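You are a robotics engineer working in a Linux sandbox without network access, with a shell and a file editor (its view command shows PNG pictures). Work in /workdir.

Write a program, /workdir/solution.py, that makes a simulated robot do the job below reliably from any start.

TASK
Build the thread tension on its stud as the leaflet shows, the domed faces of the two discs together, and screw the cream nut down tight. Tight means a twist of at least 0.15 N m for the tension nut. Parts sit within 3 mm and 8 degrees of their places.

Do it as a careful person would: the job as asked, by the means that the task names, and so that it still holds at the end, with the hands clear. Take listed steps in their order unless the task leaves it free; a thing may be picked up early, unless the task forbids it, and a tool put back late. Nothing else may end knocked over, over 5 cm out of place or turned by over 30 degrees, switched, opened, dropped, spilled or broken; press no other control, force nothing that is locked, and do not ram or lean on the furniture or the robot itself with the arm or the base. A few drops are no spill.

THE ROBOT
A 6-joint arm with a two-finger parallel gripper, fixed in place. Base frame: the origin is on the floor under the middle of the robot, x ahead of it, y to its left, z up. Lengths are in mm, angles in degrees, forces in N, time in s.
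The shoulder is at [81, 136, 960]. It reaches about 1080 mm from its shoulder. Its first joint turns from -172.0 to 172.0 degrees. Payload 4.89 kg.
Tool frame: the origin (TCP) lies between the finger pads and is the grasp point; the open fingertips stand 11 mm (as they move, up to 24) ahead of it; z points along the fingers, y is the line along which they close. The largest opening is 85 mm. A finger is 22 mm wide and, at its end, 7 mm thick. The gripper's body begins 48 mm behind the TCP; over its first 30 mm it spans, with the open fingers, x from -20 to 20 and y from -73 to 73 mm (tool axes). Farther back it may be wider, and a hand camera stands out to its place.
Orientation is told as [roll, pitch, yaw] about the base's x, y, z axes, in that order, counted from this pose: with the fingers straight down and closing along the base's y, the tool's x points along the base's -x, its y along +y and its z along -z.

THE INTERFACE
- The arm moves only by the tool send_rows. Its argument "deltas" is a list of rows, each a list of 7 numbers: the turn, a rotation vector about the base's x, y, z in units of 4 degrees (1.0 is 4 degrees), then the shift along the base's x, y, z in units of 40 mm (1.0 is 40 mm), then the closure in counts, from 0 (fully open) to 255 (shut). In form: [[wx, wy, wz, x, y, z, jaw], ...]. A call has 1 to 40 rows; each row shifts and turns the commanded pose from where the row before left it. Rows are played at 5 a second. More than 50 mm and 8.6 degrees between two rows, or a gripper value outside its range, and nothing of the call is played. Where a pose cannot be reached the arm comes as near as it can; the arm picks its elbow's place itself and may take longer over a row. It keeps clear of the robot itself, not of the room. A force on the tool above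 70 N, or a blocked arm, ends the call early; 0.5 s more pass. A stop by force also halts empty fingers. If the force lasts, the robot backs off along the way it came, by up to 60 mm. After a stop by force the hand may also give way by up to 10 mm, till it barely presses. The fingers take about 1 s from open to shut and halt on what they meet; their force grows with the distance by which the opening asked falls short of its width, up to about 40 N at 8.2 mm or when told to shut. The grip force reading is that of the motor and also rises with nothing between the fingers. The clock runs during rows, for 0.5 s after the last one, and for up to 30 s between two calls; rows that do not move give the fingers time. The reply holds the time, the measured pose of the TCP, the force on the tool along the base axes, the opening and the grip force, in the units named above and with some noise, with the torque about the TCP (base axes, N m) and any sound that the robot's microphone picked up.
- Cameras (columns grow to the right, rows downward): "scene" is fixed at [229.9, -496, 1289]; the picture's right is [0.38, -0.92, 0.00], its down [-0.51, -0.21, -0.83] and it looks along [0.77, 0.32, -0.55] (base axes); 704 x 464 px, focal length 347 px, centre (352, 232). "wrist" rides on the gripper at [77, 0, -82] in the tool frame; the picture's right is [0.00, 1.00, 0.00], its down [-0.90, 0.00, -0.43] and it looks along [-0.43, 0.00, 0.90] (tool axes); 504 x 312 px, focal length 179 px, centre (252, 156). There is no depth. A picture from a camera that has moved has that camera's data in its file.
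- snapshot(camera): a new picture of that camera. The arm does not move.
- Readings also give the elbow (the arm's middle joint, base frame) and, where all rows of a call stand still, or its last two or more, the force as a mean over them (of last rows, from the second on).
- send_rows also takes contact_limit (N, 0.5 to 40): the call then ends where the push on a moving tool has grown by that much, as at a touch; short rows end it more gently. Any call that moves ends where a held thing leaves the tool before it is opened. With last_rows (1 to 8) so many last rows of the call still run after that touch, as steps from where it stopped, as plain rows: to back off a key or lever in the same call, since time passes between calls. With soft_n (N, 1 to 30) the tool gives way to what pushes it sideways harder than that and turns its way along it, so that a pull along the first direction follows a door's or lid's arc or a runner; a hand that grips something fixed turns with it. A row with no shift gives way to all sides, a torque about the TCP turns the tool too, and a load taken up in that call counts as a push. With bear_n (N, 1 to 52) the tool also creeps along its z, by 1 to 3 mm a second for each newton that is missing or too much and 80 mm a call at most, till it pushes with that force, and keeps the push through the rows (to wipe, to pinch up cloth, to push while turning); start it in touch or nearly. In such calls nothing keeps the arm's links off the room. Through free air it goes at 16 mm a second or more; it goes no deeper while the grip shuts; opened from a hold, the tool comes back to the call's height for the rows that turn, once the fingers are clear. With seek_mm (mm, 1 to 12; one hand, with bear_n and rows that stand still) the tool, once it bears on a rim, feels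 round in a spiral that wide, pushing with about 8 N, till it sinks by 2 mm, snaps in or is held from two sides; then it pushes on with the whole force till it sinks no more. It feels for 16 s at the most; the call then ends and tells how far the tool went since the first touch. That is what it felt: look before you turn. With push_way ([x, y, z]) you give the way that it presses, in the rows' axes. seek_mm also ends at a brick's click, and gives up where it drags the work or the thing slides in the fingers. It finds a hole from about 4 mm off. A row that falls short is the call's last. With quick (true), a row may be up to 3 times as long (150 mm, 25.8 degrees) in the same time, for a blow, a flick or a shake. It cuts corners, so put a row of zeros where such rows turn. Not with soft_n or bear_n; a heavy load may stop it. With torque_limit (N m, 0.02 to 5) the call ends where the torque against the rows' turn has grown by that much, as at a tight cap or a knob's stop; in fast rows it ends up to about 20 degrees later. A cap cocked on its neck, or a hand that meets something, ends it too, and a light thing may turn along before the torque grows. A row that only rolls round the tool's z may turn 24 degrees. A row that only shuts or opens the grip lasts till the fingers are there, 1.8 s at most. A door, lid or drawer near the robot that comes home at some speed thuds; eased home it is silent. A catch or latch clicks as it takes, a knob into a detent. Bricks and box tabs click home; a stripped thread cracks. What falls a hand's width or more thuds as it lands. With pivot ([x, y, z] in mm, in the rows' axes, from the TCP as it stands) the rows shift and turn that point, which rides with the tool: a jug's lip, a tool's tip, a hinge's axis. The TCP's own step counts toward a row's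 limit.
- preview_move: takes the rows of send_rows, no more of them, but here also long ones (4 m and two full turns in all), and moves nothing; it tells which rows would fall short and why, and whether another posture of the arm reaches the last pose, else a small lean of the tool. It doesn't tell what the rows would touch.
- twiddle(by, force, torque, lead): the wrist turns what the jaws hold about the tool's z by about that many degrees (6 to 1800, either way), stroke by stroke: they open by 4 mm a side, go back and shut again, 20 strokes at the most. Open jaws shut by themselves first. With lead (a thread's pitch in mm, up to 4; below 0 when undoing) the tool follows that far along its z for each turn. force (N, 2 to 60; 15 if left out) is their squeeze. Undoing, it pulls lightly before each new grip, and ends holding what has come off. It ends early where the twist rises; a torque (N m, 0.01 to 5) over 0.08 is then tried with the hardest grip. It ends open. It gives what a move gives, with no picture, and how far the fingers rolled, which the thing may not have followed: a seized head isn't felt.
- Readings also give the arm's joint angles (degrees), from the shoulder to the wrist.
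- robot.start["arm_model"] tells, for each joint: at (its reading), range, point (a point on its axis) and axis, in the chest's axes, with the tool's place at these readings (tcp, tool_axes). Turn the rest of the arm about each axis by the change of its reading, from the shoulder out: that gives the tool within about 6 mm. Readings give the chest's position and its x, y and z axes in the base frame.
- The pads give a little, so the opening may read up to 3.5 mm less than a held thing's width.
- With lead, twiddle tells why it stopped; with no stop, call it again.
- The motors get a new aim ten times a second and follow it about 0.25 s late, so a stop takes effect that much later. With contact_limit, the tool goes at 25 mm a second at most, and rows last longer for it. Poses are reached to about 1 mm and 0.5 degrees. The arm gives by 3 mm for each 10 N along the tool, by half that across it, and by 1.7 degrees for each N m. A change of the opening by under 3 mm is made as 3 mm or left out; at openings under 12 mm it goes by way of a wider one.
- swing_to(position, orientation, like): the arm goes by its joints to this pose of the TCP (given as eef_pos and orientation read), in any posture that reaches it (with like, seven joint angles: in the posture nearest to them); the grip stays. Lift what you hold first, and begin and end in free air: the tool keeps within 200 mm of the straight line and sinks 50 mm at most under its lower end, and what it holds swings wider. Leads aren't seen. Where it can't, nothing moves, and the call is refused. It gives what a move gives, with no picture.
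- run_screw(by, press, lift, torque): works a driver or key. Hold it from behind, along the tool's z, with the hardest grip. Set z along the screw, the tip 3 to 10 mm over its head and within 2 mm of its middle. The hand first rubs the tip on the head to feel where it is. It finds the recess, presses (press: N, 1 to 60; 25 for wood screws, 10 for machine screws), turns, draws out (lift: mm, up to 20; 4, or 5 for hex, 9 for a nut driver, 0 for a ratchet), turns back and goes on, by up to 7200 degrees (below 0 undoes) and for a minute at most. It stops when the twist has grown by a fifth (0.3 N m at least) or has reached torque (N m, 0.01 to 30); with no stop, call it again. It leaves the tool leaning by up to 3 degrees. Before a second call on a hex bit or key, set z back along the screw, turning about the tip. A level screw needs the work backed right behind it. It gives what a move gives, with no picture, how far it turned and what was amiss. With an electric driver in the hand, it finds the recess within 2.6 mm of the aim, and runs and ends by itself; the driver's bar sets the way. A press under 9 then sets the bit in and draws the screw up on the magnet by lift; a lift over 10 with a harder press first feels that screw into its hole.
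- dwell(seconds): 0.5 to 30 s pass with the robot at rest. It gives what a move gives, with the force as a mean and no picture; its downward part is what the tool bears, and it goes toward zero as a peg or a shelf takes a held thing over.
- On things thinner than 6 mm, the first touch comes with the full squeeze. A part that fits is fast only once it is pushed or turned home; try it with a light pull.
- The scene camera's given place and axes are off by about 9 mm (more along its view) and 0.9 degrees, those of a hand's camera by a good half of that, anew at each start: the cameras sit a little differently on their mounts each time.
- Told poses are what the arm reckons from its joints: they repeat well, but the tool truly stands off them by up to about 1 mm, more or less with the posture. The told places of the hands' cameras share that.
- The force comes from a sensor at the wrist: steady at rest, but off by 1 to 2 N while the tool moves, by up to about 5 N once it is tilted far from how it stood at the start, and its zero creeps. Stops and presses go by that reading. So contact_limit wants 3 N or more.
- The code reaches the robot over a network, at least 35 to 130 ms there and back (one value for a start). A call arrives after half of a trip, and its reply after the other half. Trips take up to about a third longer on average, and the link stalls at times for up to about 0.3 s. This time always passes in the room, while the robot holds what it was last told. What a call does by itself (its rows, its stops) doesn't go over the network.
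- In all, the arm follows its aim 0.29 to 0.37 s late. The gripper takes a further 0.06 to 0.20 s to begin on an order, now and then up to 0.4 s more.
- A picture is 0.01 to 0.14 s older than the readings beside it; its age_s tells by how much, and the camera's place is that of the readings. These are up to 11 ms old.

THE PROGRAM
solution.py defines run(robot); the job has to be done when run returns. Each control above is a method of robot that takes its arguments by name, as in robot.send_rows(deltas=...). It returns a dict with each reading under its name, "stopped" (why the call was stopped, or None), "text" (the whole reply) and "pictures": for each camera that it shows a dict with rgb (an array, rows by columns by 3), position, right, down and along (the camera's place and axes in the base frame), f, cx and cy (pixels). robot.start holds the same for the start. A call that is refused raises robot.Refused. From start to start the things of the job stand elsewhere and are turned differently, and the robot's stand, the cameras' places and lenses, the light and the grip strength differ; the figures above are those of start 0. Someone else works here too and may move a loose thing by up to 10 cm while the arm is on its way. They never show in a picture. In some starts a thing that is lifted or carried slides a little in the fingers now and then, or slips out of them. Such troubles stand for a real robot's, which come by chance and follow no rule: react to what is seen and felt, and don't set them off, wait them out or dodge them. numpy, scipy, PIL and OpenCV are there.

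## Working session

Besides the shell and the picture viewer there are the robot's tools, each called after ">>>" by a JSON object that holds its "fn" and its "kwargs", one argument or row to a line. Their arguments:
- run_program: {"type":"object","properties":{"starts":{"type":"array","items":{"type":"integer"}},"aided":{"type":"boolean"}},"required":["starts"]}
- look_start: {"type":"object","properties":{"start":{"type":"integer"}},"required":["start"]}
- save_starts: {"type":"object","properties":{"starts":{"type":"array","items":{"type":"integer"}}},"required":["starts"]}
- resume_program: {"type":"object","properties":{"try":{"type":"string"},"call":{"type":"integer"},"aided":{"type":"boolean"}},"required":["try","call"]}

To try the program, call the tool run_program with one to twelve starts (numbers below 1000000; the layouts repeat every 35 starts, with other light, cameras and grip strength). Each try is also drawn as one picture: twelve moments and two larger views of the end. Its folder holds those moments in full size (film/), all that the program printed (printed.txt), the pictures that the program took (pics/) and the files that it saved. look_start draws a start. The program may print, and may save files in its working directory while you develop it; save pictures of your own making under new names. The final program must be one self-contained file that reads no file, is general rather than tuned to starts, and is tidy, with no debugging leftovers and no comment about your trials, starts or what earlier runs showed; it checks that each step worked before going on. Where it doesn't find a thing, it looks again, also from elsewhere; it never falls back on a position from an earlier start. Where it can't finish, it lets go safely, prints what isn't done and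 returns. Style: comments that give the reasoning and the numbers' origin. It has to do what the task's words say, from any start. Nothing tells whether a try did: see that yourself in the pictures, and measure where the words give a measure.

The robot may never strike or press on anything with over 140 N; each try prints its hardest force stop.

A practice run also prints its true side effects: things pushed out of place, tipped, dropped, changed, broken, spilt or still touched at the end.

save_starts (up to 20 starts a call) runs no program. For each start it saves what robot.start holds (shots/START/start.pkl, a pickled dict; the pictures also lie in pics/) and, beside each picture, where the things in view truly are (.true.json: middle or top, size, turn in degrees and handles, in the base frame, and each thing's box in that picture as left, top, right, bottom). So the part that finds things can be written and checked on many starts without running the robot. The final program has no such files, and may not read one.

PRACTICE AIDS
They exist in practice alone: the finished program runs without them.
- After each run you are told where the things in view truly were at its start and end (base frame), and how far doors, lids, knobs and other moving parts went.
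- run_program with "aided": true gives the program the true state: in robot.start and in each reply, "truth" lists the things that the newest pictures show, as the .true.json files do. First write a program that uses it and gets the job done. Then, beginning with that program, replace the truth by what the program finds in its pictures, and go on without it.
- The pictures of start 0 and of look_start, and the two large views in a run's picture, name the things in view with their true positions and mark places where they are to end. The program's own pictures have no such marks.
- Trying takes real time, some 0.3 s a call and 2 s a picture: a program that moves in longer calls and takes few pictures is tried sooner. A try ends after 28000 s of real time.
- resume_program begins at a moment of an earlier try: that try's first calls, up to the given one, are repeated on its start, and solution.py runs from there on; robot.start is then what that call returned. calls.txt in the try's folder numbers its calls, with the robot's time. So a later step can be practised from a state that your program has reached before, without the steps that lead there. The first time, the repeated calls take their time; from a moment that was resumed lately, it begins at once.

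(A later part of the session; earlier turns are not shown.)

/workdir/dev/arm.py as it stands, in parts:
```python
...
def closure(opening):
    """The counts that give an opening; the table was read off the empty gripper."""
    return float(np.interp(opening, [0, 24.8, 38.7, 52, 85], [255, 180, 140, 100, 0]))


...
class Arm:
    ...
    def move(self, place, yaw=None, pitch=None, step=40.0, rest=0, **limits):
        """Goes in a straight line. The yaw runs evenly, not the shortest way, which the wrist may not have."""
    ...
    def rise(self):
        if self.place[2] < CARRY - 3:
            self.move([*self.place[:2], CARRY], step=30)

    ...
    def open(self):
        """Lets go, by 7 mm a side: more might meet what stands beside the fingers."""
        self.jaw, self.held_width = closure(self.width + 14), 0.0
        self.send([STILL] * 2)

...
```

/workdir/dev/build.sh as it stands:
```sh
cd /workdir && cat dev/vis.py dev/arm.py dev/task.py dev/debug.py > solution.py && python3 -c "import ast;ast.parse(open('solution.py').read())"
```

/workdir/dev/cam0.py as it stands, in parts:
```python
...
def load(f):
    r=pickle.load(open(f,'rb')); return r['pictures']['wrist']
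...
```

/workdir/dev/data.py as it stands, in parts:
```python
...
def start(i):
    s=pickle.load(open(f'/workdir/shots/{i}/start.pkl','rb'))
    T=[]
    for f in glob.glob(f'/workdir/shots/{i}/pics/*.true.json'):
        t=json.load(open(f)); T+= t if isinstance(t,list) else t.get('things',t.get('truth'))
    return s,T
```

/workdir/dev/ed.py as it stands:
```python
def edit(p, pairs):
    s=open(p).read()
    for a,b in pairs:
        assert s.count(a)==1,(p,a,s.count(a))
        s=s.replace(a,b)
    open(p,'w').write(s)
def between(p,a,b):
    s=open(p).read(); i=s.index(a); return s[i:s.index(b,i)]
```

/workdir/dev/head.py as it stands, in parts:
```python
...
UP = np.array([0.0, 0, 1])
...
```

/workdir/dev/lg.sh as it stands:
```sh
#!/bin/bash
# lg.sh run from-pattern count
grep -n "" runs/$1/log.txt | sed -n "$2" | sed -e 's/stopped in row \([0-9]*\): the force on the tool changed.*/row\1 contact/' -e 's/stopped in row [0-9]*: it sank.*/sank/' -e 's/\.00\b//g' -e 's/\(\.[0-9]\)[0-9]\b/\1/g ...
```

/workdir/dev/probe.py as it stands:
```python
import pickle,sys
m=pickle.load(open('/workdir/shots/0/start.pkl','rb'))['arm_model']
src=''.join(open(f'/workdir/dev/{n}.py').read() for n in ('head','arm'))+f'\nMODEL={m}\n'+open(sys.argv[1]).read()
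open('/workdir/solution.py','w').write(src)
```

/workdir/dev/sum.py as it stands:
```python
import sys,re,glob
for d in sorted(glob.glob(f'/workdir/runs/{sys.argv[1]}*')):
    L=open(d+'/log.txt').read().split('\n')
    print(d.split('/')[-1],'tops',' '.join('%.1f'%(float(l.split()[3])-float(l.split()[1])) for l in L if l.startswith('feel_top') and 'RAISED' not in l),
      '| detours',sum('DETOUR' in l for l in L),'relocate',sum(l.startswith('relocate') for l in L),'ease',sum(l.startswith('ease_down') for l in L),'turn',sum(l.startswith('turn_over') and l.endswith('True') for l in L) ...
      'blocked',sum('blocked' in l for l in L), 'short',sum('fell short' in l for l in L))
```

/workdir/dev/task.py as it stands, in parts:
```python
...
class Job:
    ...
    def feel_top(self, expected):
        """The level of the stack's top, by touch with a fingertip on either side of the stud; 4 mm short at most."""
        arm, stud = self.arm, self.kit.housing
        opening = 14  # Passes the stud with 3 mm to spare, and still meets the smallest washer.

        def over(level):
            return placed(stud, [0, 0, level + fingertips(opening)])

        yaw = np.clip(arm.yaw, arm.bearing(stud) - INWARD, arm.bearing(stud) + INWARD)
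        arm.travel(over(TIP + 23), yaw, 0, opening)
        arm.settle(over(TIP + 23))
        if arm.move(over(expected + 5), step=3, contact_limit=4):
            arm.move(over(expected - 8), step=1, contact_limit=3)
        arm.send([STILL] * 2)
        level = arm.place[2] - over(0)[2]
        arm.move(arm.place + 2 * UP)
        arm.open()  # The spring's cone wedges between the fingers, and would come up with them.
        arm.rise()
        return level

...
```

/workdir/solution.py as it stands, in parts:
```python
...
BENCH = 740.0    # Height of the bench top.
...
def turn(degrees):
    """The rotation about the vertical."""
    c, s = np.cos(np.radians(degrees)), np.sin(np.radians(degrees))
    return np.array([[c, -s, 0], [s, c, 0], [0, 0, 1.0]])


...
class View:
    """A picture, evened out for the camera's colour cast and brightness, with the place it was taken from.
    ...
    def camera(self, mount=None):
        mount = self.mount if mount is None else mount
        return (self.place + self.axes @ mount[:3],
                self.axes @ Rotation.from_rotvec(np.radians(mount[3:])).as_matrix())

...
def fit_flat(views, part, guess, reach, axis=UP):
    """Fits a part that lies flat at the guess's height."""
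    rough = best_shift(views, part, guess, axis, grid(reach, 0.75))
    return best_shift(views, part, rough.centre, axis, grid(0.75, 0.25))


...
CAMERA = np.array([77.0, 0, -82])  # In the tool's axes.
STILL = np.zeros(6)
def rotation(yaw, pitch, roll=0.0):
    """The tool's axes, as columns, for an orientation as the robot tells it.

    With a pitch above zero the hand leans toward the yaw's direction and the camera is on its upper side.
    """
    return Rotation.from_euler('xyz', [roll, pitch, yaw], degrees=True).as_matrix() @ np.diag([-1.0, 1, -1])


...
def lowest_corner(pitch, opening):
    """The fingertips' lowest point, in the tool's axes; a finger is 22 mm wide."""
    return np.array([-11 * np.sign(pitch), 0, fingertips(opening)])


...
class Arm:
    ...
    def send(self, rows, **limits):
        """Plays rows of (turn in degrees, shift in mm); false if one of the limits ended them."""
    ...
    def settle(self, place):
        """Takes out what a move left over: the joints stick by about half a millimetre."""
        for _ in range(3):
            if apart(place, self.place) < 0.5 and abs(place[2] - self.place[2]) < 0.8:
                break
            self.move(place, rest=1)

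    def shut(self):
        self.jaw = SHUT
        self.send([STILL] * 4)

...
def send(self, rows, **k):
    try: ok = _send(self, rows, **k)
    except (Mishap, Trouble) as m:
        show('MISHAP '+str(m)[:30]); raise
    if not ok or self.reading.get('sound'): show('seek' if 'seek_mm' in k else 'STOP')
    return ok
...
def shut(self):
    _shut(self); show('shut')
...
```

>>> {"fn": "run_program", "kwargs": {
  "starts": [108,129,132,135,141,144,147,150,153,156,159,162]
}}

```text
start 108: the program ran to its end; ended at 695 s after 422 calls; force stops 0; side effects: none; picture: runs/035_start108/film.png
truly, at the start (base frame, mm): check spring barrel middle [509.0, -411.0, 770.0], turned -152.0 degrees; felt washer middle [948.0, -448.0, 766.0], turned -154.0 degrees; tension disc middle [537.0, -463.0, 766.0], turned -152.0 degrees; tension disc middle [922.0, -394.0, 766.0], turned -154.0 degrees; release washer middle [558.0, -384.0, 766.0], turned -152.0 degrees; cone spring middle [872.0, -419.0, 772.0], turned -154.0 degrees; stop washer middle [587.0, -437.0, 766.0], turned -152.0 degrees; tension nut middle [898.0, -473.0, 770.0], turned -154.0 degrees; peg board middle [548.0, -424.0, 754.0], turned -152.0 degrees
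truly, at the end (base frame, mm): tension disc middle [720.0, -488.0, 789.0], turned -139.0 degrees; tension disc middle [720.0, -488.0, 793.0], turned -139.0 degrees; release washer middle [720.0, -488.0, 797.0], turned -138.0 degrees; cone spring middle [720.0, -488.0, 807.0], turned -173.0 degrees; tension nut middle [720.0, -488.0, 825.0], turned -30.0 degrees; leaflet middle [643.0, -694.0, 873.0], turned -180.0 degrees; peg board middle [548.0, -424.0, 754.0], turned -152.0 degrees; peg board middle [910.0, -433.0, 754.0], turned -154.0 degrees; thumb nut middle [1051.0, -448.0, 770.0], turned 180.0 degrees; yellow plug middle [395.0, -557.0, 748.0], turned 180.0 degrees; ram middle [1077.0, -538.0, 794.0], turned -180.0 degrees; return spring middle [1107.0, -448.0, 789.0], turned 180.0 degrees; yellow lead middle [340.0, -424.0, 743.0]; edge fence middle [1100.0, -623.0, 753.0], turned 180.0 degrees; pivot pin middle [1135.0, -538.0, 769.0], turned 180.0 degrees
All eight parts are on the stud and the nut is tight.

start 129: the program ran to its end; ended at 631 s after 439 calls; force stops 0; side effects: none; picture: runs/035_start129/film.png
truly, at the start (base frame, mm): check spring barrel middle [546.0, -322.0, 770.0], turned -179.0 degrees; tension disc middle [548.0, -382.0, 766.0], turned -179.0 degrees; tension disc middle [922.0, -350.0, 766.0], turned 151.0 degrees; release washer middle [602.0, -321.0, 766.0], turned -179.0 degrees; stop washer middle [604.0, -381.0, 766.0], turned -179.0 degrees; peg board middle [575.0, -352.0, 754.0], turned -179.0 degrees
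truly, at the end (base frame, mm): tension disc middle [720.0, -438.0, 793.0], turned 151.0 degrees; release washer middle [720.0, -438.0, 797.0], turned -173.0 degrees; cone spring middle [720.0, -438.0, 807.0], turned 153.0 degrees; tension nut middle [720.0, -438.0, 825.0], turned -54.0 degrees; leaflet middle [719.0, -636.0, 873.0], turned -179.0 degrees; peg board middle [575.0, -352.0, 754.0], turned -179.0 degrees; peg board middle [883.0, -363.0, 754.0], turned 151.0 degrees; ram middle [1077.0, -488.0, 794.0], turned -180.0 degrees; return spring middle [1107.0, -398.0, 789.0], turned 180.0 degrees; edge fence middle [1100.0, -573.0, 753.0], turned 180.0 degrees; pivot pin middle [1135.0, -488.0, 769.0], turned 180.0 degrees
All eight parts are on the stud and the nut is tight.

start 132: the program ran to its end; ended at 612 s after 462 calls; force stops 0; side effects: none; picture: runs/035_start132/film.png
truly, at the start (base frame, mm): felt washer middle [821.0, -458.0, 766.0], turned 171.0 degrees; tension disc middle [830.0, -399.0, 766.0], turned 171.0 degrees; release washer middle [506.0, -438.0, 766.0], turned 173.0 degrees; cone spring middle [774.0, -390.0, 772.0], turned 171.0 degrees; tension nut middle [765.0, -449.0, 770.0], turned 171.0 degrees
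truly, at the end (base frame, mm): tension disc middle [620.0, -488.0, 793.0], turned -147.0 degrees; release washer middle [620.0, -488.0, 797.0], turned -180.0 degrees; cone spring middle [620.0, -488.0, 807.0], turned -176.0 degrees; tension nut middle [620.0, -488.0, 825.0], turned -25.0 degrees; peg board middle [475.0, -464.0, 754.0], turned 173.0 degrees; leaflet middle [541.0, -695.0, 873.0], turned 178.0 degrees; peg board middle [797.0, -424.0, 754.0], turned 171.0 degrees; thumb nut middle [951.0, -448.0, 770.0], turned 180.0 degrees; ram middle [977.0, -538.0, 794.0], turned -180.0 degrees; return spring middle [1007.0, -448.0, 789.0], turned 180.0 degrees; yellow lead middle [240.0, -424.0, 743.0]; edge fence middle [1000.0, -623.0, 753.0], turned 180.0 degrees
All eight parts are on the stud and the nut is tight.

start 135: the program ran to its end; ended at 677 s after 426 calls; force stops 0; side effects: none; picture: runs/035_start135/film.png
truly, at the start (base frame, mm): check spring barrel middle [547.0, -314.0, 770.0], turned -175.0 degrees; felt washer middle [897.0, -419.0, 766.0], turned 173.0 degrees; tension disc middle [553.0, -374.0, 766.0], turned -175.0 degrees; tension disc middle [904.0, -360.0, 766.0], turned 173.0 degrees; release washer middle [603.0, -309.0, 766.0], turned -175.0 degrees; cone spring middle [849.0, -353.0, 772.0], turned 173.0 degrees; stop washer middle [608.0, -369.0, 766.0], turned -175.0 degrees; tension nut middle [841.0, -412.0, 770.0], turned 173.0 degrees; yellow lead middle [340.0, -374.0, 743.0]; peg board middle [578.0, -342.0, 754.0], turned -175.0 degrees; yellow plug middle [395.0, -507.0, 748.0], turned 180.0 degrees; yellow plug middle [285.0, -507.0, 748.0], turned -180.0 degrees; blue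 plug middle [235.0, -499.0, 747.0], turned 180.0 degrees
truly, at the end (base frame, mm): tension disc middle [720.0, -438.0, 793.0], turned 157.0 degrees; cone spring middle [720.0, -438.0, 807.0], turned 152.0 degrees; tension nut middle [720.0, -438.0, 825.0], turned -24.0 degrees; leaflet middle [648.0, -625.0, 873.0], turned -176.0 degrees; peg board middle [873.0, -386.0, 754.0], turned 173.0 degrees; peg board middle [578.0, -342.0, 754.0], turned -175.0 degrees; thumb nut middle [1051.0, -398.0, 770.0], turned 180.0 degrees; yellow plug middle [395.0, -507.0, 748.0], turned 180.0 degrees; ram middle [1077.0, -488.0, 794.0], turned -180.0 degrees; return spring middle [1107.0, -398.0, 789.0], turned 180.0 degrees; yellow lead middle [340.0, -374.0, 743.0]; edge fence middle [1100.0, -573.0, 753.0], turned 180.0 degrees; pivot pin middle [1135.0, -488.0, 769.0], turned 180.0 degrees
All eight parts are on the stud and the nut is tight.

start 141: the program ran to its end; ended at 688 s after 493 calls; force stops 0; side effects: none; picture: runs/035_start141/film.png
truly, at the start (base frame, mm): check spring barrel middle [555.0, -395.0, 770.0], turned 170.0 degrees; felt washer middle [890.0, -477.0, 766.0], turned 162.0 degrees; tension disc middle [545.0, -454.0, 766.0], turned 170.0 degrees; tension disc middle [909.0, -420.0, 766.0], turned 162.0 degrees; release washer middle [610.0, -405.0, 766.0], turned 170.0 degrees; cone spring middle [856.0, -403.0, 772.0], turned 162.0 degrees; stop washer middle [600.0, -464.0, 766.0], turned 170.0 degrees; tension nut middle [837.0, -460.0, 770.0], turned 162.0 degrees
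truly, at the end (base frame, mm): tension disc middle [720.0, -488.0, 789.0], turned -174.0 degrees; tension disc middle [720.0, -488.0, 793.0], turned 150.0 degrees; release washer middle [720.0, -488.0, 797.0], turned -174.0 degrees; cone spring middle [720.0, -488.0, 807.0], turned -175.0 degrees; tension nut middle [720.0, -488.0, 825.0], turned -43.0 degrees; leaflet middle [772.0, -665.0, 873.0], turned -178.0 degrees; peg board middle [578.0, -430.0, 754.0], turned 170.0 degrees; peg board middle [873.0, -440.0, 754.0], turned 162.0 degrees; thumb nut middle [1051.0, -448.0, 770.0], turned 180.0 degrees; yellow plug middle [395.0, -557.0, 748.0], turned 180.0 degrees; ram middle [1077.0, -538.0, 794.0], turned -180.0 degrees; return spring middle [1107.0, -448.0, 789.0], turned 180.0 degrees; yellow lead middle [340.0, -424.0, 743.0]; edge fence middle [1100.0, -623.0, 753.0], turned 180.0 degrees; pivot pin middle [1135.0, -538.0, 769.0], turned 180.0 degrees
The cone spring: stopped in row 1: the held thing left the tool; the commanded pose is now the measured one.
All eight parts are on the stud and the nut is tight.

start 144: the program ran to its end; ended at 633 s after 459 calls; force stops 0; side effects: none; picture: runs/035_start144/film.png
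truly, at the start (base frame, mm): check spring barrel middle [477.0, -453.0, 770.0], turned -155.0 degrees; tension disc middle [502.0, -507.0, 766.0], turned -155.0 degrees; tension nut middle [746.0, -477.0, 770.0], turned 168.0 degrees; blue plug middle [185.0, -599.0, 747.0], turned 180.0 degrees; yellow plug middle [235.0, -607.0, 748.0], turned -180.0 degrees; yellow lead middle [290.0, -474.0, 743.0]
truly, at the end (base frame, mm): tension disc middle [670.0, -538.0, 789.0], turned -143.0 degrees; tension disc middle [670.0, -538.0, 793.0], turned 145.0 degrees; cone spring middle [670.0, -538.0, 807.0], turned -178.0 degrees; tension nut middle [670.0, -538.0, 825.0], turned -10.0 degrees; leaflet middle [629.0, -734.0, 873.0], turned -177.0 degrees; peg board middle [779.0, -454.0, 754.0], turned 168.0 degrees; peg board middle [515.0, -468.0, 754.0], turned -155.0 degrees; thumb nut middle [1001.0, -498.0, 770.0], turned 180.0 degrees; ram middle [1027.0, -588.0, 794.0], turned -180.0 degrees; return spring middle [1057.0, -498.0, 789.0], turned 180.0 degrees; yellow lead middle [290.0, -474.0, 743.0]; edge fence middle [1050.0, -673.0, 753.0], turned 180.0 degrees
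All eight parts are on the stud and the nut is tight.

start 147: the program ran to its end; ended at 615 s after 447 calls; force stops 0; side effects: none; picture: runs/035_start147/film.png
truly, at the start (base frame, mm): check spring barrel middle [557.0, -467.0, 770.0], turned -172.0 degrees; felt washer middle [881.0, -453.0, 766.0], turned -161.0 degrees; tension disc middle [565.0, -527.0, 766.0], turned -172.0 degrees; tension disc middle [862.0, -396.0, 766.0], turned -161.0 degrees; release washer middle [612.0, -460.0, 766.0], turned -172.0 degrees; cone spring middle [809.0, -414.0, 772.0], turned -161.0 degrees; stop washer middle [620.0, -519.0, 766.0], turned -172.0 degrees; tension nut middle [828.0, -471.0, 770.0], turned -161.0 degrees
truly, at the end (base frame, mm): check spring barrel middle [720.0, -488.0, 777.0], turned -167.0 degrees; tension disc middle [720.0, -488.0, 789.0], turned -133.0 degrees; tension disc middle [720.0, -488.0, 793.0], turned -133.0 degrees; release washer middle [720.0, -488.0, 797.0], turned -169.0 degrees; cone spring middle [720.0, -488.0, 807.0], turned -168.0 degrees; tension nut middle [720.0, -488.0, 825.0], turned -22.0 degrees; leaflet middle [785.0, -674.0, 873.0], turned -180.0 degrees; peg board middle [589.0, -493.0, 754.0], turned -172.0 degrees; peg board middle [845.0, -433.0, 754.0], turned -161.0 degrees; thumb nut middle [1051.0, -448.0, 770.0], turned 180.0 degrees; yellow plug middle [395.0, -557.0, 748.0], turned 180.0 degrees; ram middle [1077.0, -538.0, 794.0], turned -180.0 degrees; return spring middle [1107.0, -448.0, 789.0], turned 180.0 degrees; yellow lead middle [340.0, -424.0, 743.0]; pivot pin middle [1135.0, -538.0, 769.0], turned 180.0 degrees
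All eight parts are on the stud and the nut is tight.

start 150: the program ran to its end; ended at 645 s after 458 calls; force stops 0; side effects: none; picture: runs/035_start150/film.png
truly, at the start (base frame, mm): check spring barrel middle [533.0, -389.0, 770.0], turned -160.0 degrees; felt washer middle [877.0, -457.0, 766.0], turned 175.0 degrees; tension disc middle [554.0, -445.0, 766.0], turned -160.0 degrees; tension disc middle [882.0, -398.0, 766.0], turned 175.0 degrees; release washer middle [586.0, -370.0, 766.0], turned -160.0 degrees; stop washer middle [606.0, -426.0, 766.0], turned -160.0 degrees; tension nut middle [822.0, -453.0, 770.0], turned 175.0 degrees; yellow lead middle [290.0, -424.0, 743.0]; yellow plug middle [345.0, -557.0, 748.0], turned 180.0 degrees; yellow plug middle [235.0, -557.0, 748.0], turned -180.0 degrees; blue plug middle [185.0, -549.0, 747.0], turned 180.0 degrees
truly, at the end (base frame, mm): tension disc middle [670.0, -488.0, 793.0], turned -177.0 degrees; release washer middle [670.0, -488.0, 797.0], turned -141.0 degrees; tension nut middle [670.0, -488.0, 825.0], turned -25.0 degrees; leaflet middle [636.0, -652.0, 873.0], turned 179.0 degrees; peg board middle [570.0, -407.0, 754.0], turned -160.0 degrees; peg board middle [852.0, -425.0, 754.0], turned 175.0 degrees; ram middle [1027.0, -538.0, 794.0], turned -180.0 degrees; edge fence middle [1050.0, -623.0, 753.0], turned 180.0 degrees
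All eight parts are on the stud and the nut is tight.

start 153: the program ran to its end; ended at 646 s after 441 calls; force stops 0; side effects: none; picture: runs/035_start153/film.png
truly, at the start (base frame, mm): check spring barrel middle [479.0, -398.0, 770.0], turned 170.0 degrees; felt washer middle [773.0, -382.0, 766.0], turned 171.0 degrees; tension disc middle [469.0, -457.0, 766.0], turned 170.0 degrees; tension disc middle [782.0, -322.0, 766.0], turned 171.0 degrees; release washer middle [534.0, -408.0, 766.0], turned 170.0 degrees; tension nut middle [718.0, -373.0, 770.0], turned 171.0 degrees; yellow plug middle [235.0, -507.0, 748.0], turned -180.0 degrees; blue plug middle [185.0, -499.0, 747.0], turned 180.0 degrees; yellow lead middle [290.0, -374.0, 743.0]; yellow plug middle [345.0, -507.0, 748.0], turned 180.0 degrees; peg board middle [501.0, -433.0, 754.0], turned 170.0 degrees
truly, at the end (base frame, mm): tension disc middle [670.0, -438.0, 793.0], turned 151.0 degrees; release washer middle [670.0, -438.0, 797.0], turned -175.0 degrees; cone spring middle [670.0, -438.0, 807.0], turned 151.0 degrees; tension nut middle [670.0, -438.0, 825.0], turned -9.0 degrees; peg board middle [750.0, -348.0, 754.0], turned 171.0 degrees; leaflet middle [589.0, -642.0, 873.0], turned 178.0 degrees; peg board middle [501.0, -433.0, 754.0], turned 170.0 degrees; thumb nut middle [1001.0, -398.0, 770.0], turned 180.0 degrees; yellow plug middle [345.0, -507.0, 748.0], turned 180.0 degrees; ram middle [1027.0, -488.0, 794.0], turned -180.0 degrees; return spring middle [1057.0, -398.0, 789.0], turned 180.0 degrees; yellow lead middle [290.0, -374.0, 743.0]; edge fence middle [1050.0, -573.0, 753.0], turned 180.0 degrees; pivot pin middle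 [1085.0, -488.0, 769.0], turned 180.0 degrees
All eight parts are on the stud and the nut is tight.

start 156: the program ran to its end; ended at 639 s after 447 calls; force stops 0; side effects: none; picture: runs/035_start156/film.png
truly, at the start (base frame, mm): check spring barrel middle [463.0, -341.0, 770.0], turned -160.0 degrees; felt washer middle [863.0, -410.0, 766.0], turned -169.0 degrees; tension disc middle [484.0, -397.0, 766.0], turned -160.0 degrees; tension disc middle [851.0, -351.0, 766.0], turned -169.0 degrees; release washer middle [516.0, -322.0, 766.0], turned -160.0 degrees; tension nut middle [808.0, -421.0, 770.0], turned -169.0 degrees; peg board middle [500.0, -360.0, 754.0], turned -160.0 degrees; yellow lead middle [290.0, -374.0, 743.0]; yellow plug middle [345.0, -507.0, 748.0], turned 180.0 degrees; yellow plug middle [235.0, -507.0, 748.0], turned -180.0 degrees; leaflet middle [619.0, -611.0, 873.0], turned -179.0 degrees; blue plug middle [185.0, -499.0, 747.0], turned 180.0 degrees
truly, at the end (base frame, mm): tension disc middle [670.0, -438.0, 793.0], turned -137.0 degrees; cone spring middle [670.0, -438.0, 807.0], turned -173.0 degrees; tension nut middle [670.0, -438.0, 825.0], turned -27.0 degrees; leaflet middle [619.0, -611.0, 873.0], turned -179.0 degrees; peg board middle [829.0, -386.0, 754.0], turned -169.0 degrees; peg board middle [500.0, -360.0, 754.0], turned -160.0 degrees; thumb nut middle [1001.0, -398.0, 770.0], turned 180.0 degrees; ram middle [1027.0, -488.0, 794.0], turned -180.0 degrees; return spring middle [1057.0, -398.0, 789.0], turned 180.0 degrees; edge fence middle [1050.0, -573.0, 753.0], turned 180.0 degrees
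All eight parts are on the stud and the nut is tight.

start 159: the program ran to its end; ended at 626 s after 434 calls; force stops 0; side effects: none; picture: runs/035_start159/film.png
truly, at the start (base frame, mm): check spring barrel middle [480.0, -389.0, 770.0], turned 165.0 degrees; felt washer middle [859.0, -464.0, 766.0], turned -158.0 degrees; tension disc middle [464.0, -447.0, 766.0], turned 165.0 degrees; tension disc middle [836.0, -409.0, 766.0], turned -158.0 degrees; release washer middle [534.0, -404.0, 766.0], turned 165.0 degrees; cone spring middle [784.0, -430.0, 772.0], turned -158.0 degrees; stop washer middle [518.0, -462.0, 766.0], turned 165.0 degrees; tension nut middle [807.0, -485.0, 770.0], turned -158.0 degrees; yellow lead middle [290.0, -424.0, 743.0]; yellow plug middle [235.0, -557.0, 748.0], turned -180.0 degrees; blue plug middle [185.0, -549.0, 747.0], turned 180.0 degrees; yellow plug middle [345.0, -557.0, 748.0], turned 180.0 degrees; peg board middle [499.0, -426.0, 754.0], turned 165.0 degrees
truly, at the end (base frame, mm): tension disc middle [670.0, -488.0, 793.0], turned -140.0 degrees; release washer middle [670.0, -488.0, 797.0], turned -177.0 degrees; cone spring middle [670.0, -488.0, 807.0], turned -178.0 degrees; tension nut middle [670.0, -488.0, 825.0], turned 35.0 degrees; leaflet middle [719.0, -679.0, 873.0], turned -178.0 degrees; peg board middle [821.0, -447.0, 754.0], turned -158.0 degrees; peg board middle [499.0, -426.0, 754.0], turned 165.0 degrees; thumb nut middle [1001.0, -448.0, 770.0], turned 180.0 degrees; yellow plug middle [345.0, -557.0, 748.0], turned 180.0 degrees; ram middle [1027.0, -538.0, 794.0], turned -180.0 degrees; return spring middle [1057.0, -448.0, 789.0], turned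 180.0 degrees; yellow lead middle [290.0, -424.0, 743.0]; edge fence middle [1050.0, -623.0, 753.0], turned 180.0 degrees; pivot pin middle [1085.0, -538.0, 769.0], turned 180.0 degrees
All eight parts are on the stud and the nut is tight.

start 162: the program ran to its end; ended at 673 s after 444 calls; force stops 0; side effects: none; picture: runs/035_start162/film.png
truly, at the start (base frame, mm): check spring barrel middle [273.0, 551.0, 770.0], turned -83.0 degrees; felt washer middle [382.0, 905.0, 766.0], turned -67.0 degrees; tension disc middle [332.0, 559.0, 766.0], turned -83.0 degrees; tension disc middle [327.0, 882.0, 766.0], turned -67.0 degrees; release washer middle [266.0, 606.0, 766.0], turned -83.0 degrees; cone spring middle [348.0, 830.0, 772.0], turned -67.0 degrees; stop washer middle [325.0, 614.0, 766.0], turned -83.0 degrees; tension nut middle [404.0, 853.0, 770.0], turned -67.0 degrees; yellow lead middle [324.0, 340.0, 743.0]; yellow plug middle [457.0, 395.0, 748.0], turned -90.0 degrees; peg board middle [299.0, 583.0, 754.0], turned -83.0 degrees; yellow plug middle [457.0, 285.0, 748.0], turned -90.0 degrees; blue plug middle [449.0, 235.0, 747.0], turned -90.0 degrees
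truly, at the end (base frame, mm): tension disc middle [388.0, 720.0, 793.0], turned -36.0 degrees; release washer middle [388.0, 720.0, 797.0], turned -72.0 degrees; cone spring middle [388.0, 720.0, 807.0], turned -66.0 degrees; tension nut middle [388.0, 720.0, 825.0], turned 94.0 degrees; leaflet middle [579.0, 769.0, 873.0], turned -96.0 degrees; peg board middle [365.0, 867.0, 754.0], turned -67.0 degrees; peg board middle [299.0, 583.0, 754.0], turned -83.0 degrees; thumb nut middle [348.0, 1051.0, 770.0], turned -90.0 degrees; yellow plug middle [457.0, 395.0, 748.0], turned -90.0 degrees; ram middle [438.0, 1077.0, 794.0], turned -90.0 degrees; return spring middle [348.0, 1107.0, 789.0], turned -90.0 degrees; yellow lead middle [324.0, 340.0, 743.0]; edge fence middle [523.0, 1100.0, 753.0], turned -90.0 degrees; pivot pin middle [438.0, 1135.0, 769.0], turned -90.0 degrees
All eight parts are on the stud and the nut is tight.
```

```bash
cd /workdir; python3 dev/sum.py 035; for s in 141; do echo == $s; n=$(grep -n "take cone_spring" runs/035_start$s/log.txt | head -1 | cut -d: -f1); dev/lg.sh 035_start$s "$((n+2)),$((n+22))p" 200; done; grep -h "feel_down" runs/03[45]_*/log.txt | awk '{k=$2; n[k]++; v=$6; gsub(/[(,]/,"",v); s[k]=s[k]" "int(v+0.5) ($7=="True)"?"":"F")} END{for(k in n) print k, s[k]}'; for d in runs/03[45]_*; do echo -n "$(grep -c '> seek' $d/log.txt) "; done
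```

```text
035_start108 tops -0.3 -0.2 0.2 0.2 -0.2 -6.9 -0.4 -0.4 0.1 | detours 0 relocate 0 ease 0 turn 0 blocked 0 short 0
035_start129 tops 0.4 0.3 0.7 0.6 0.4 -6.5 0.3 0.1 0.5 | detours 0 relocate 0 ease 0 turn 0 blocked 0 short 0
035_start132 tops 1.1 1.1 1.5 1.3 1.1 -3.9 1.3 1.0 1.3 | detours 0 relocate 0 ease 0 turn 0 blocked 0 short 0
035_start135 tops 0.6 0.7 0.9 0.7 0.7 -6.1 0.8 0.4 1.0 | detours 0 relocate 0 ease 0 turn 0 blocked 0 short 0
035_start141 tops 0.4 0.3 0.5 0.5 0.2 -6.6 0.5 0.1 0.6 | detours 0 relocate 1 ease 0 turn 0 blocked 0 short 0
035_start144 tops 0.7 1.0 0.8 0.9 0.8 -6.6 0.9 0.6 0.9 | detours 0 relocate 0 ease 0 turn 0 blocked 0 short 0
035_start147 tops 0.7 0.7 0.8 0.4 0.7 -7.0 0.7 0.3 0.8 | detours 0 relocate 0 ease 0 turn 0 blocked 0 short 0
035_start150 tops 0.3 0.2 0.4 0.5 0.4 -6.3 0.4 -0.2 0.5 | detours 0 relocate 0 ease 0 turn 0 blocked 0 short 0
035_start153 tops 0.4 0.6 1.0 0.7 0.6 -6.8 0.7 0.4 0.9 | detours 0 relocate 0 ease 0 turn 0 blocked 0 short 0
035_start156 tops 0.3 0.3 0.5 0.3 0.3 -6.5 0.4 -0.0 0.6 | detours 0 relocate 0 ease 0 turn 0 blocked 0 short 0
035_start159 tops 0.7 0.8 0.7 0.8 0.7 -6.8 0.8 0.4 0.8 | detours 0 relocate 0 ease 0 turn 0 blocked 0 short 0
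035_start162 tops 0.1 0.3 0.3 0.3 0.1 -6.4 0.4 -0.3 0.5 | detours 0 relocate 0 ease 0 turn 0 blocked 0 short 0
== 141
74:  > STOP 320.4 (716.3, -487.6, 843.2) (0.4, 30.1, 113.9) F (-0.6, 0, 1.2) w 18.3 23.9 row18 contact
75:  > seek 334.2 (719.1, -486, 824.1) (0.4, 30.2, 113.9) F (-0.6, -0.2, 3.0) w 18.3 23.9 sank
76:feel_down cone_spring 86 757.2 -> (66.9, True)
77:  > STOP 352.4 (720.1, -488.2, 831.9) (-0.3, 0.1, 113.6) F (-0.4, 0.2, 2.1) w 14.9 15.6 stopped in row 2: the held thing left the tool; the commanded pose is now the measured one 
78:  > MISHAP stopped in row 1: the held thi 353.9 (720, -488.1, 832.2) (-0.3, 0, 113.6) F (-0.7, 0, 0.4) w 14.3 1.4 stopped in row 1: the held thing left the tool; the commanded pose is now the measu
79:feel_top RAISED Mishap('stopped in row 1: the held thing left the tool; the commanded pose is now the measured one')
80:check_stack RAISED Mishap('stopped in row 1: the held thing left the tool; the commanded pose is now the measured one')
81:choose -> (0.6, [ 854.4 -400.8 781.0], 125.6, 30)
84:choose -> (0.5, [ 854.6 -400.6 781.0], 125.5, 30)
87:search cone_spring -> None truth 020_look_at ()
88:fetch cone_spring -> False
89:  > STOP 405.1 (720.3, -488.3, 833.5) (0, -0.3, -33.7) F (0.2, -0.3, -0.7) w 13.6 0.1 row14 contact
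90:feel_top 75 -> 68.3
91:check_stack cone_spring -> None
93:choose -> (2.9, [ 599.7 -461.9 781.1 ], 97.7, 30)
disc_with_its_dome_up  55 54 54 55 54 54 58 54 55 55 55 55 54 55 54 58 56 54 55 55 55 54 55 54
cone_spring  68 67 67 67 67 67 67 67 68 68 68 68 66 67 68 67 67 67 68 67 67 67 68 66
disc_with_its_dome_down  57 57 56 56 56 56 56 57 57 58 60 57 56 58 57 58 56 57 58 56 57 58 57 56
release_washer  65 64 65 64 64 65 63 65 65 65 65 64 64 65 64 65 64 64 65 65 65 65 65 64
tension_nut  85 85 85 85 85 85 85 85 85 85 85 85 85 85 85 85 85 85 84 85
stop_washer  76 68 76 75 75 75 75 75 68 69 68 75 75 75 75 75 75 76 76 75 75 75 76 75
felt_washer  43 43 43 43 43 43 43 43 44 43 43 43 43 43 43 44 43 43 43 43 43 44 43 43
check_spring_barrel  40 39 41 41 41 39 79F 40 41 41 40 41 41 40 41 40 40 41 40 41 41 40 41 41
9 8 12 8 9 8 13 8 7 7 9 10 9 9 9 9 9 8 8 9 10 10 9 9 
```

```bash
cd /workdir && python3 - <<'E'
import sys; sys.path.insert(0,'dev')
from ed import *
edit('dev/task.py', [
("""        arm.move(arm.place + 2 * UP)
        arm.open()  # The spring's cone wedges between the fingers, and would come up with them.
        arm.rise()
""","""        arm.jaw = closure(2 * opening)  # The spring's cone wedges between the fingers, and would come up with them.
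        arm.move(arm.place + 2 * UP, rest=2)
        arm.rise()
"""),
])
E
dev/lg.sh 034_start123 "1,16p" 200; grep -h "> seek" runs/03[45]_*/log.txt | grep -v "sank and bears" | cut -c1-260 | sed 's/.*w /w /' | cut -c12-110 | sort | uniq -c; grep -n -B1 -A3 "> seek" runs/034_start111/log.txt | grep -E "seek|feel_down" | cut -c1-150
```

```text
1:survey ([ 505.7 -468.5 175.9 841.0 -454.5 171.6 669.7 -488.3 -0.0], [0.8 0.8 0.9]) [ 3.1 -0.8 1.1 -0.7 -0.1 -0.0]
2:choose -> (0.0, [ 479.3 -434.3 781.0], 103.9, 30)
4:  > shut 30.8 (479.7, -434.9, 780.6) (0.1, 30, 104) F (0.3, -1.0, -0.0) w 20.8 38.2  
5:grip [ 479.9 -437.1 770. ] (0.0, [ 479.3 -434.8 781.0], 103.9, 30) False -> True
7:choose -> (0, [ 669.2 -486.1 842.6 ], 111.3, 30)
8:  > STOP 40 (665.5, -487.8, 849.2) (-0.1, 30.1, 111.4) F (0.4, -0.4, 0.5) w 20.8 37.9 row11 contact
9:  > seek 48 (669.4, -487.7, 842.7) (0.2, 29.8, 111.6) F (0.4, -2.4, 1.5) w 20.8 38 sank
10:  > seek 51.8 (669.2, -487.8, 842.6) (-0.2, 29.9, 111.4) F (0.8, -0.8, 2.4) w 20.8 37.5 sank
11:  > seek 55.4 (669.4, -487.8, 842.5) (0.1, 29.7, 111.5) F (0.7, -1.4, 2.4) w 20.8 37.1 sank
12:  > seek 59.1 (669.5, -487.8, 842.5) (0.2, 29.5, 111.6) F (0.5, -1.1, 2.4) w 20.8 38 sank
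13:feel_down check_spring_barrel 86 763.3 -> (79.2, False)
14:  > STOP 73.4 (669.7, -488.2, 807) (0.1, 0, 111.3) F (-0.2, 0, 0.8) w 14 0 row9 contact
15:feel_top 43 -> 43.2
16:check_stack check_spring_barrel -> None
9:  > seek 57.30 (437.40, 719.50, 797.80) (0.20, 30.10, -147.60) F (-0.42, -0.31, 0.95) w 20.70 32.00 stopped in row 10: it sank and bears again, or i
10-feel_down check_spring_barrel 86.00 757.10 -> (40.70, True)
22:  > seek 113.30 (438.50, 720.00, 800.20) (-0.10, 30.00, -147.70) F (-0.42, 0.03, 1.40) w 26.30 31.90 stopped in row 10: it sank and bears again, or
23-feel_down felt_washer 86.00 757.20 -> (43.00, True)
35:  > seek 160.80 (437.80, 719.80, 827.30) (0.30, 30.20, -147.40) F (-0.72, -0.06, 1.54) w 26.30 32.00 stopped in row 10: it sank and bears again, or
36:  > seek 165.90 (437.60, 719.30, 811.70) (0.30, 30.20, -147.40) F (-0.74, 0.05, 2.13) w 26.30 31.50 stopped in row 10: it sank and bears again, or 
37-feel_down disc_with_its_dome_up 86.00 757.30 -> (54.40, True)
49:  > seek 217.60 (438.40, 720.00, 814.00) (0.30, 29.80, -147.40) F (-0.27, 0.01, 1.68) w 26.30 31.50 stopped in row 10: it sank and bears again, or 
50-feel_down disc_with_its_dome_down 86.00 757.80 -> (56.20, True)
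62:  > seek 265.60 (437.10, 719.60, 827.10) (0.20, 29.90, -147.70) F (-0.31, -0.22, 1.61) w 19.60 31.90 stopped in row 10: it sank and bears again, or
63:  > seek 270.10 (437.60, 719.50, 821.60) (0.10, 29.90, -147.70) F (-0.25, -0.48, 2.98) w 19.60 32.50 stopped in row 10: it sank and bears again, or
64-feel_down release_washer 86.00 757.00 -> (64.60, True)
76:  > seek 315.30 (438.20, 719.10, 827.10) (0.20, 30.00, -147.50) F (-0.71, -0.20, 1.91) w 18.50 31.70 stopped in row 10: it sank and bears again, or
77:  > seek 318.60 (437.40, 718.40, 826.90) (0.00, 30.20, -147.60) F (-1.23, 0.16, 3.68) w 18.50 31.80 stopped in row 10: it sank and bears again, or 
78:  > seek 324.30 (437.80, 719.40, 824.40) (0.10, 30.20, -147.50) F (-0.80, 0.75, 3.15) w 18.50 31.70 stopped in row 10: it sank and bears again, or 
79-feel_down cone_spring 86.00 757.00 -> (67.40, True)
91:  > seek 369.90 (437.70, 719.40, 832.70) (-0.30, 30.10, -147.90) F (-0.38, -0.73, 2.38) w 16.80 31.70 stopped in row 10: it sank and bears again, o
92-feel_down stop_washer 86.00 756.70 -> (76.00, True)
104:  > seek 410.40 (438.30, 719.40, 842.40) (-0.40, 29.90, -148.10) F (0.69, -1.58, 2.66) w 24.90 31.50 stopped in row 10: it sank and bears again, o
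105-feel_down tension_nut 86.00 757.40 -> (85.00, True)
```

```bash
cd /workdir && awk '$2>28 && $2<62' runs/034_start123/calls.txt | tr '\n' ';'; cat > dev/x6.py <<'E'
def run(robot):
    r = robot.snapshot(camera='wrist'); robot.snapshot(camera='scene')
    print([(t['name'], t['centre'], t.get('tilt')) for t in r.get('truth') or [] if 'barrel' in t['name']])
    print(robot.start['text'][:900])
E
python3 dev/probe.py dev/x6.py
```

```text
29 28.7 s send_rows;30 30.8 s send_rows;31 30.9 s preview_move;32 32.6 s send_rows;33 32.7 s preview_move;34 34.0 s send_rows;35 34.1 s preview_move;36 35.8 s send_rows;37 35.9 s preview_move;38 37.2 s send_rows;39 37.2 s preview_move;40 40.0 s send_rows;41 41.2 s send_rows;42 41.2 s preview_move;43 42.2 s send_rows;44 42.2 s preview_move;45 43.4 s send_rows;46 48.0 s send_rows;47 51.8 s send_rows;48 55.4 s send_rows;49 59.1 s send_rows;50 60.6 s send_rows;51 60.7 s preview_move;52 61.8 s send_rows;53 61.9 s preview_move;
```

>>> {"fn": "resume_program", "kwargs": {
  "try": "034_start123",
  "call": 41,
  "aided": true
}}

```text
start 123: the program ran to its end; ended at 41 s after 2 calls; force stops 0; side effects: tension barrel is still touched; picture: runs/036_start123/film.png
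truly, at the start (base frame, mm): check spring barrel middle [480.0, -437.0, 770.0], turned 176.0 degrees; felt washer middle [865.0, -488.0, 766.0], turned 172.0 degrees; tension disc middle [476.0, -496.0, 766.0], turned 176.0 degrees; tension disc middle [873.0, -428.0, 766.0], turned 172.0 degrees; release washer middle [536.0, -440.0, 766.0], turned 176.0 degrees; cone spring middle [818.0, -420.0, 772.0], turned 172.0 degrees; stop washer middle [532.0, -500.0, 766.0], turned 176.0 degrees; tension nut middle [809.0, -480.0, 770.0], turned 172.0 degrees; peg board middle [506.0, -468.0, 754.0], turned 176.0 degrees; yellow lead middle [290.0, -424.0, 743.0]; yellow plug middle [345.0, -557.0, 748.0], turned 180.0 degrees
truly, at the end (base frame, mm): check spring barrel middle [666.0, -488.0, 832.0], turned -176.0 degrees; felt washer middle [865.0, -488.0, 766.0], turned 172.0 degrees; tension disc middle [476.0, -496.0, 766.0], turned 176.0 degrees; tension disc middle [873.0, -428.0, 766.0], turned 172.0 degrees; cone spring middle [818.0, -420.0, 772.0], turned 172.0 degrees; stop washer middle [532.0, -500.0, 766.0], turned 176.0 degrees; tension nut middle [809.0, -480.0, 770.0], turned 172.0 degrees; leaflet middle [635.0, -664.0, 873.0], turned 179.0 degrees; peg board middle [506.0, -468.0, 754.0], turned 176.0 degrees; peg board middle [841.0, -454.0, 754.0], turned 172.0 degrees; thumb nut middle [1001.0, -448.0, 770.0], turned 180.0 degrees; ram middle [1027.0, -538.0, 794.0], turned -180.0 degrees; return spring middle [1057.0, -448.0, 789.0], turned 180.0 degrees; edge fence middle [1050.0, -623.0, 753.0], turned 180.0 degrees; pin rack middle [1085.0, -538.0, 758.0], turned -180.0 degrees; peg board middle [1085.0, -448.0, 754.0], turned -180.0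 degrees
[('check spring barrel', [666.0, -488.0, 832.0], 15)]
time: 41.2
eef_pos: [665.4, -487.9, 849.3]
orientation: [-0.1, 30.1, 111.5]
force: [0.3, -0.6, -0.1]
mean force: [0.3, -0.38, 0.06]
moment: [0.04, 0.07, -0.01]
gripper_width: 20.8
grip_force: 37.7
joint angles: [-45.2, 41.9, 0.0, 90.6, 160.5, 101.4, -159.6]
elbow: [265.0, -197.2, 1275.9]
joints allow a turn about the tool's z of: [330.0, -10.0]
chest position: [-0.0, 0.1, 959.9]
chest axes: [[1.0, 0.0, 0.0], [0.0, 1.0, 0.0], [0.0, 0.0, 1.0]]
```

>>> {"fn": "resume_program", "kwargs": {
  "try": "034_start123",
  "call": 49,
  "aided": true
}}

```text
start 123: the program ran to its end; ended at 59 s after 2 calls; force stops 0; side effects: tension barrel is still touched; picture: runs/037_start123/film.png
truly, at the start (base frame, mm): check spring barrel middle [480.0, -437.0, 770.0], turned 176.0 degrees; felt washer middle [865.0, -488.0, 766.0], turned 172.0 degrees; tension disc middle [476.0, -496.0, 766.0], turned 176.0 degrees; tension disc middle [873.0, -428.0, 766.0], turned 172.0 degrees; release washer middle [536.0, -440.0, 766.0], turned 176.0 degrees; cone spring middle [818.0, -420.0, 772.0], turned 172.0 degrees; stop washer middle [532.0, -500.0, 766.0], turned 176.0 degrees; tension nut middle [809.0, -480.0, 770.0], turned 172.0 degrees; peg board middle [506.0, -468.0, 754.0], turned 176.0 degrees; yellow lead middle [290.0, -424.0, 743.0]; yellow plug middle [345.0, -557.0, 748.0], turned 180.0 degrees
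truly, at the end (base frame, mm): check spring barrel middle [670.0, -487.0, 825.0], turned -176.0 degrees; felt washer middle [865.0, -488.0, 766.0], turned 172.0 degrees; tension disc middle [476.0, -496.0, 766.0], turned 176.0 degrees; tension disc middle [873.0, -428.0, 766.0], turned 172.0 degrees; cone spring middle [818.0, -420.0, 772.0], turned 172.0 degrees; stop washer middle [532.0, -500.0, 766.0], turned 176.0 degrees; tension nut middle [809.0, -480.0, 770.0], turned 172.0 degrees; leaflet middle [635.0, -664.0, 873.0], turned 179.0 degrees; peg board middle [506.0, -468.0, 754.0], turned 176.0 degrees; peg board middle [841.0, -454.0, 754.0], turned 172.0 degrees; thumb nut middle [1001.0, -448.0, 770.0], turned 180.0 degrees; ram middle [1027.0, -538.0, 794.0], turned -180.0 degrees; return spring middle [1057.0, -448.0, 789.0], turned 180.0 degrees; edge fence middle [1050.0, -623.0, 753.0], turned 180.0 degrees; pin rack middle [1085.0, -538.0, 758.0], turned -180.0 degrees; peg board middle [1085.0, -448.0, 754.0], turned -180.0 degrees
[('check spring barrel', [670.0, -487.0, 825.0], 14)]
time: 59.1
eef_pos: [669.6, -487.7, 842.3]
orientation: [0.2, 29.5, 111.6]
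force: [0.3, -1.4, 0.7]
mean force: [0.53, -1.19, 2.47]
moment: [0.09, 0.07, 0.0]
gripper_width: 20.8
grip_force: 37.7
joint angles: [-45.0, 42.8, 0.0, 89.6, 159.8, 101.5, -159.3]
elbow: [269.0, -199.2, 1271.9]
joints allow a turn about the tool's z of: [330.0, -10.0]
the tool went since the first touch: [0.1, -0.1, -0.1]
chest position: [-0.0, 0.1, 959.9]
chest axes: [[1.0, 0.0, 0.0], [0.0, 1.0, 0.0], [0.0, 0.0, 1.0]]
stopped in row 10: it sank and bears again, or is held from two sides; the commanded pose is now the measured one
```

```bash
cd /workdir && python3 - <<'E'
import pickle
r=pickle.load(open('runs/027_start20/050_look_at.pkl','rb')); m=r['job']['mount'].tolist()
M=pickle.load(open('/workdir/shots/0/start.pkl','rb'))['arm_model']
src=''.join(open(f'/workdir/dev/{n}.py').read() for n in ('head','vis','rim','arm'))+f'\nMODEL={M}\nMOUNT={m}\n'+'''
def run(robot):
    robot.start.setdefault('arm_model', MODEL)
    robot.preview_move = lambda **k: {'text': ''}
    arm = Arm(robot); arm.jaw = closure(38)
    rng = np.random.default_rng(1)
    def where(c):
        axes = rotation(120, 30); sight, camera = axes @ [-0.3, 0, 0.95], axes @ CAMERA
        arm.jaw = closure(70)
        arm.move(arm.place + 20 * UP)
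        arm.move(np.r_[c[:2], BENCH] + sight / sight[2] * (70 + camera[2]) - camera, 120, 30, rest=2)
        v = View(robot.snapshot(camera='wrist')['pictures']['wrist'], MOUNT)
        return fit_flat([v], LOWER_DISC, c, 12).centre
    home = c = np.array([751.8, -351., 742])
    tally = {}
    for k in range(10):
      off, dyaw = rng.normal(0, 0.7, 2), rng.uniform(-18, 18)
      for pitch, shift in [(0, 0), (10, 2), (20, 1), (30, 0.5), (45, 0)]:
        c = where(c)
        yaw = 120 + dyaw
        # shift puts the fingertip's long, low side over the disc's middle
        lc = rotation(yaw, pitch) @ lowest_corner(pitch, 26.4)
        place = np.r_[c[:2] + off, BENCH] - lc + shift * turn(yaw)[:, 0]
        arm.jaw = closure(35)
        arm.move(place + 12 * UP, yaw, pitch, rest=2)
        arm.move(place - 4 * UP, step=1, rest=1, contact_limit=3)
        z0 = arm.place[2]
        arm.settle(np.r_[place[:2], z0])
        arm.move(arm.place - 2.5 * UP, rest=1)
        for w in (31.5, 28.2, 25):
            arm.jaw = closure(w); arm.send([STILL] * 2)
        w, g = arm.width, arm.reading['grip_force']
        for _ in range(2):
            try: arm.move(np.r_[arm.place[:2], z0 + 15], step=3, rest=2); break
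            except Mishap: pass
        g2 = arm.reading['grip_force']
        arm.shut()
        ok = arm.width > 20
        tally.setdefault(pitch, []).append(f'{w:.1f}/{g:.0f}/{g2:.0f}' + ('' if ok else 'X'))
        if ok:
            arm.move(np.r_[home[:2], BENCH + 14] - rotation(120, pitch) @ lowest_corner(pitch, 26.4), 120, pitch)
            arm.move(arm.place - 15 * UP, step=2, rest=1, contact_limit=3); c = home
        arm.jaw = closure(40); arm.send([STILL] * 3)
    for k, v in tally.items(): print(k, *v)
'''
open('solution.py','w').write(src)
E
python3 - <<'E'
import numpy as np
exec(''.join(open(f'/workdir/dev/{n}.py').read() for n in ('head','arm')))
print(rotation(0,30)@lowest_corner(30,26), rotation(0,30)@np.array([11,0,23.6]))
E
```

```text
[ -2.27372056   0.         -25.93819953] [-21.32627944   0.         -14.93819953]
```

>>> {"fn": "resume_program", "kwargs": {
  "try": "027_start20",
  "call": 220
}}

```text
start 20: the program ran to its end; ended at 1593 s after 718 calls; force stops 0; side effects: none; picture: runs/038_start20/film.png
truly, at the start (base frame, mm): check spring barrel middle [614.0, -317.0, 770.0], turned 142.0 degrees; felt washer middle [885.0, -447.0, 766.0], turned -175.0 degrees; tension disc middle [577.0, -364.0, 766.0], turned 142.0 degrees; tension disc middle [880.0, -387.0, 766.0], turned -175.0 degrees; tension nut middle [829.0, -452.0, 770.0], turned -175.0 degrees; yellow lead middle [340.0, -374.0, 743.0]; yellow plug middle [285.0, -507.0, 748.0], turned -180.0 degrees; yellow plug middle [395.0, -507.0, 748.0], turned 180.0 degrees; blue plug middle [235.0, -499.0, 747.0], turned 180.0 degrees
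truly, at the end (base frame, mm): 
0 24.7/0/0X 22.0/3/0X 21.3/3/0X 22.8/5/0X 17.5/6/0X 25.1/0/0X 22.4/5/0X 22.8/5/0X 26.2/8/0X 27.7/16/0X
10 26.2/28/28 26.2/29/28 26.2/8/8 26.2/28/28 26.2/29/28 26.2/4/4 26.2/29/29 22.4/4/0X 26.2/29/28 23.2/5/0X
20 19.8/7/0X 26.2/29/29 26.2/29/29 26.2/6/7 27.0/16/29 26.2/29/29 27.0/6/0X 26.2/29/29 26.2/28/29 26.2/29/29
30 27.0/29/29 27.0/16/16 26.2/29/28 26.2/29/29 27.0/28/0X 27.0/8/0X 27.0/16/30 25.8/2/0X 26.2/29/29 22.8/0/0X
45 25.1/0/0X 27.0/16/0X 27.0/16/16 27.0/17/16 27.0/16/16 27.0/17/17 27.0/16/0X 27.0/17/17 27.0/17/17 27.0/16/17
```

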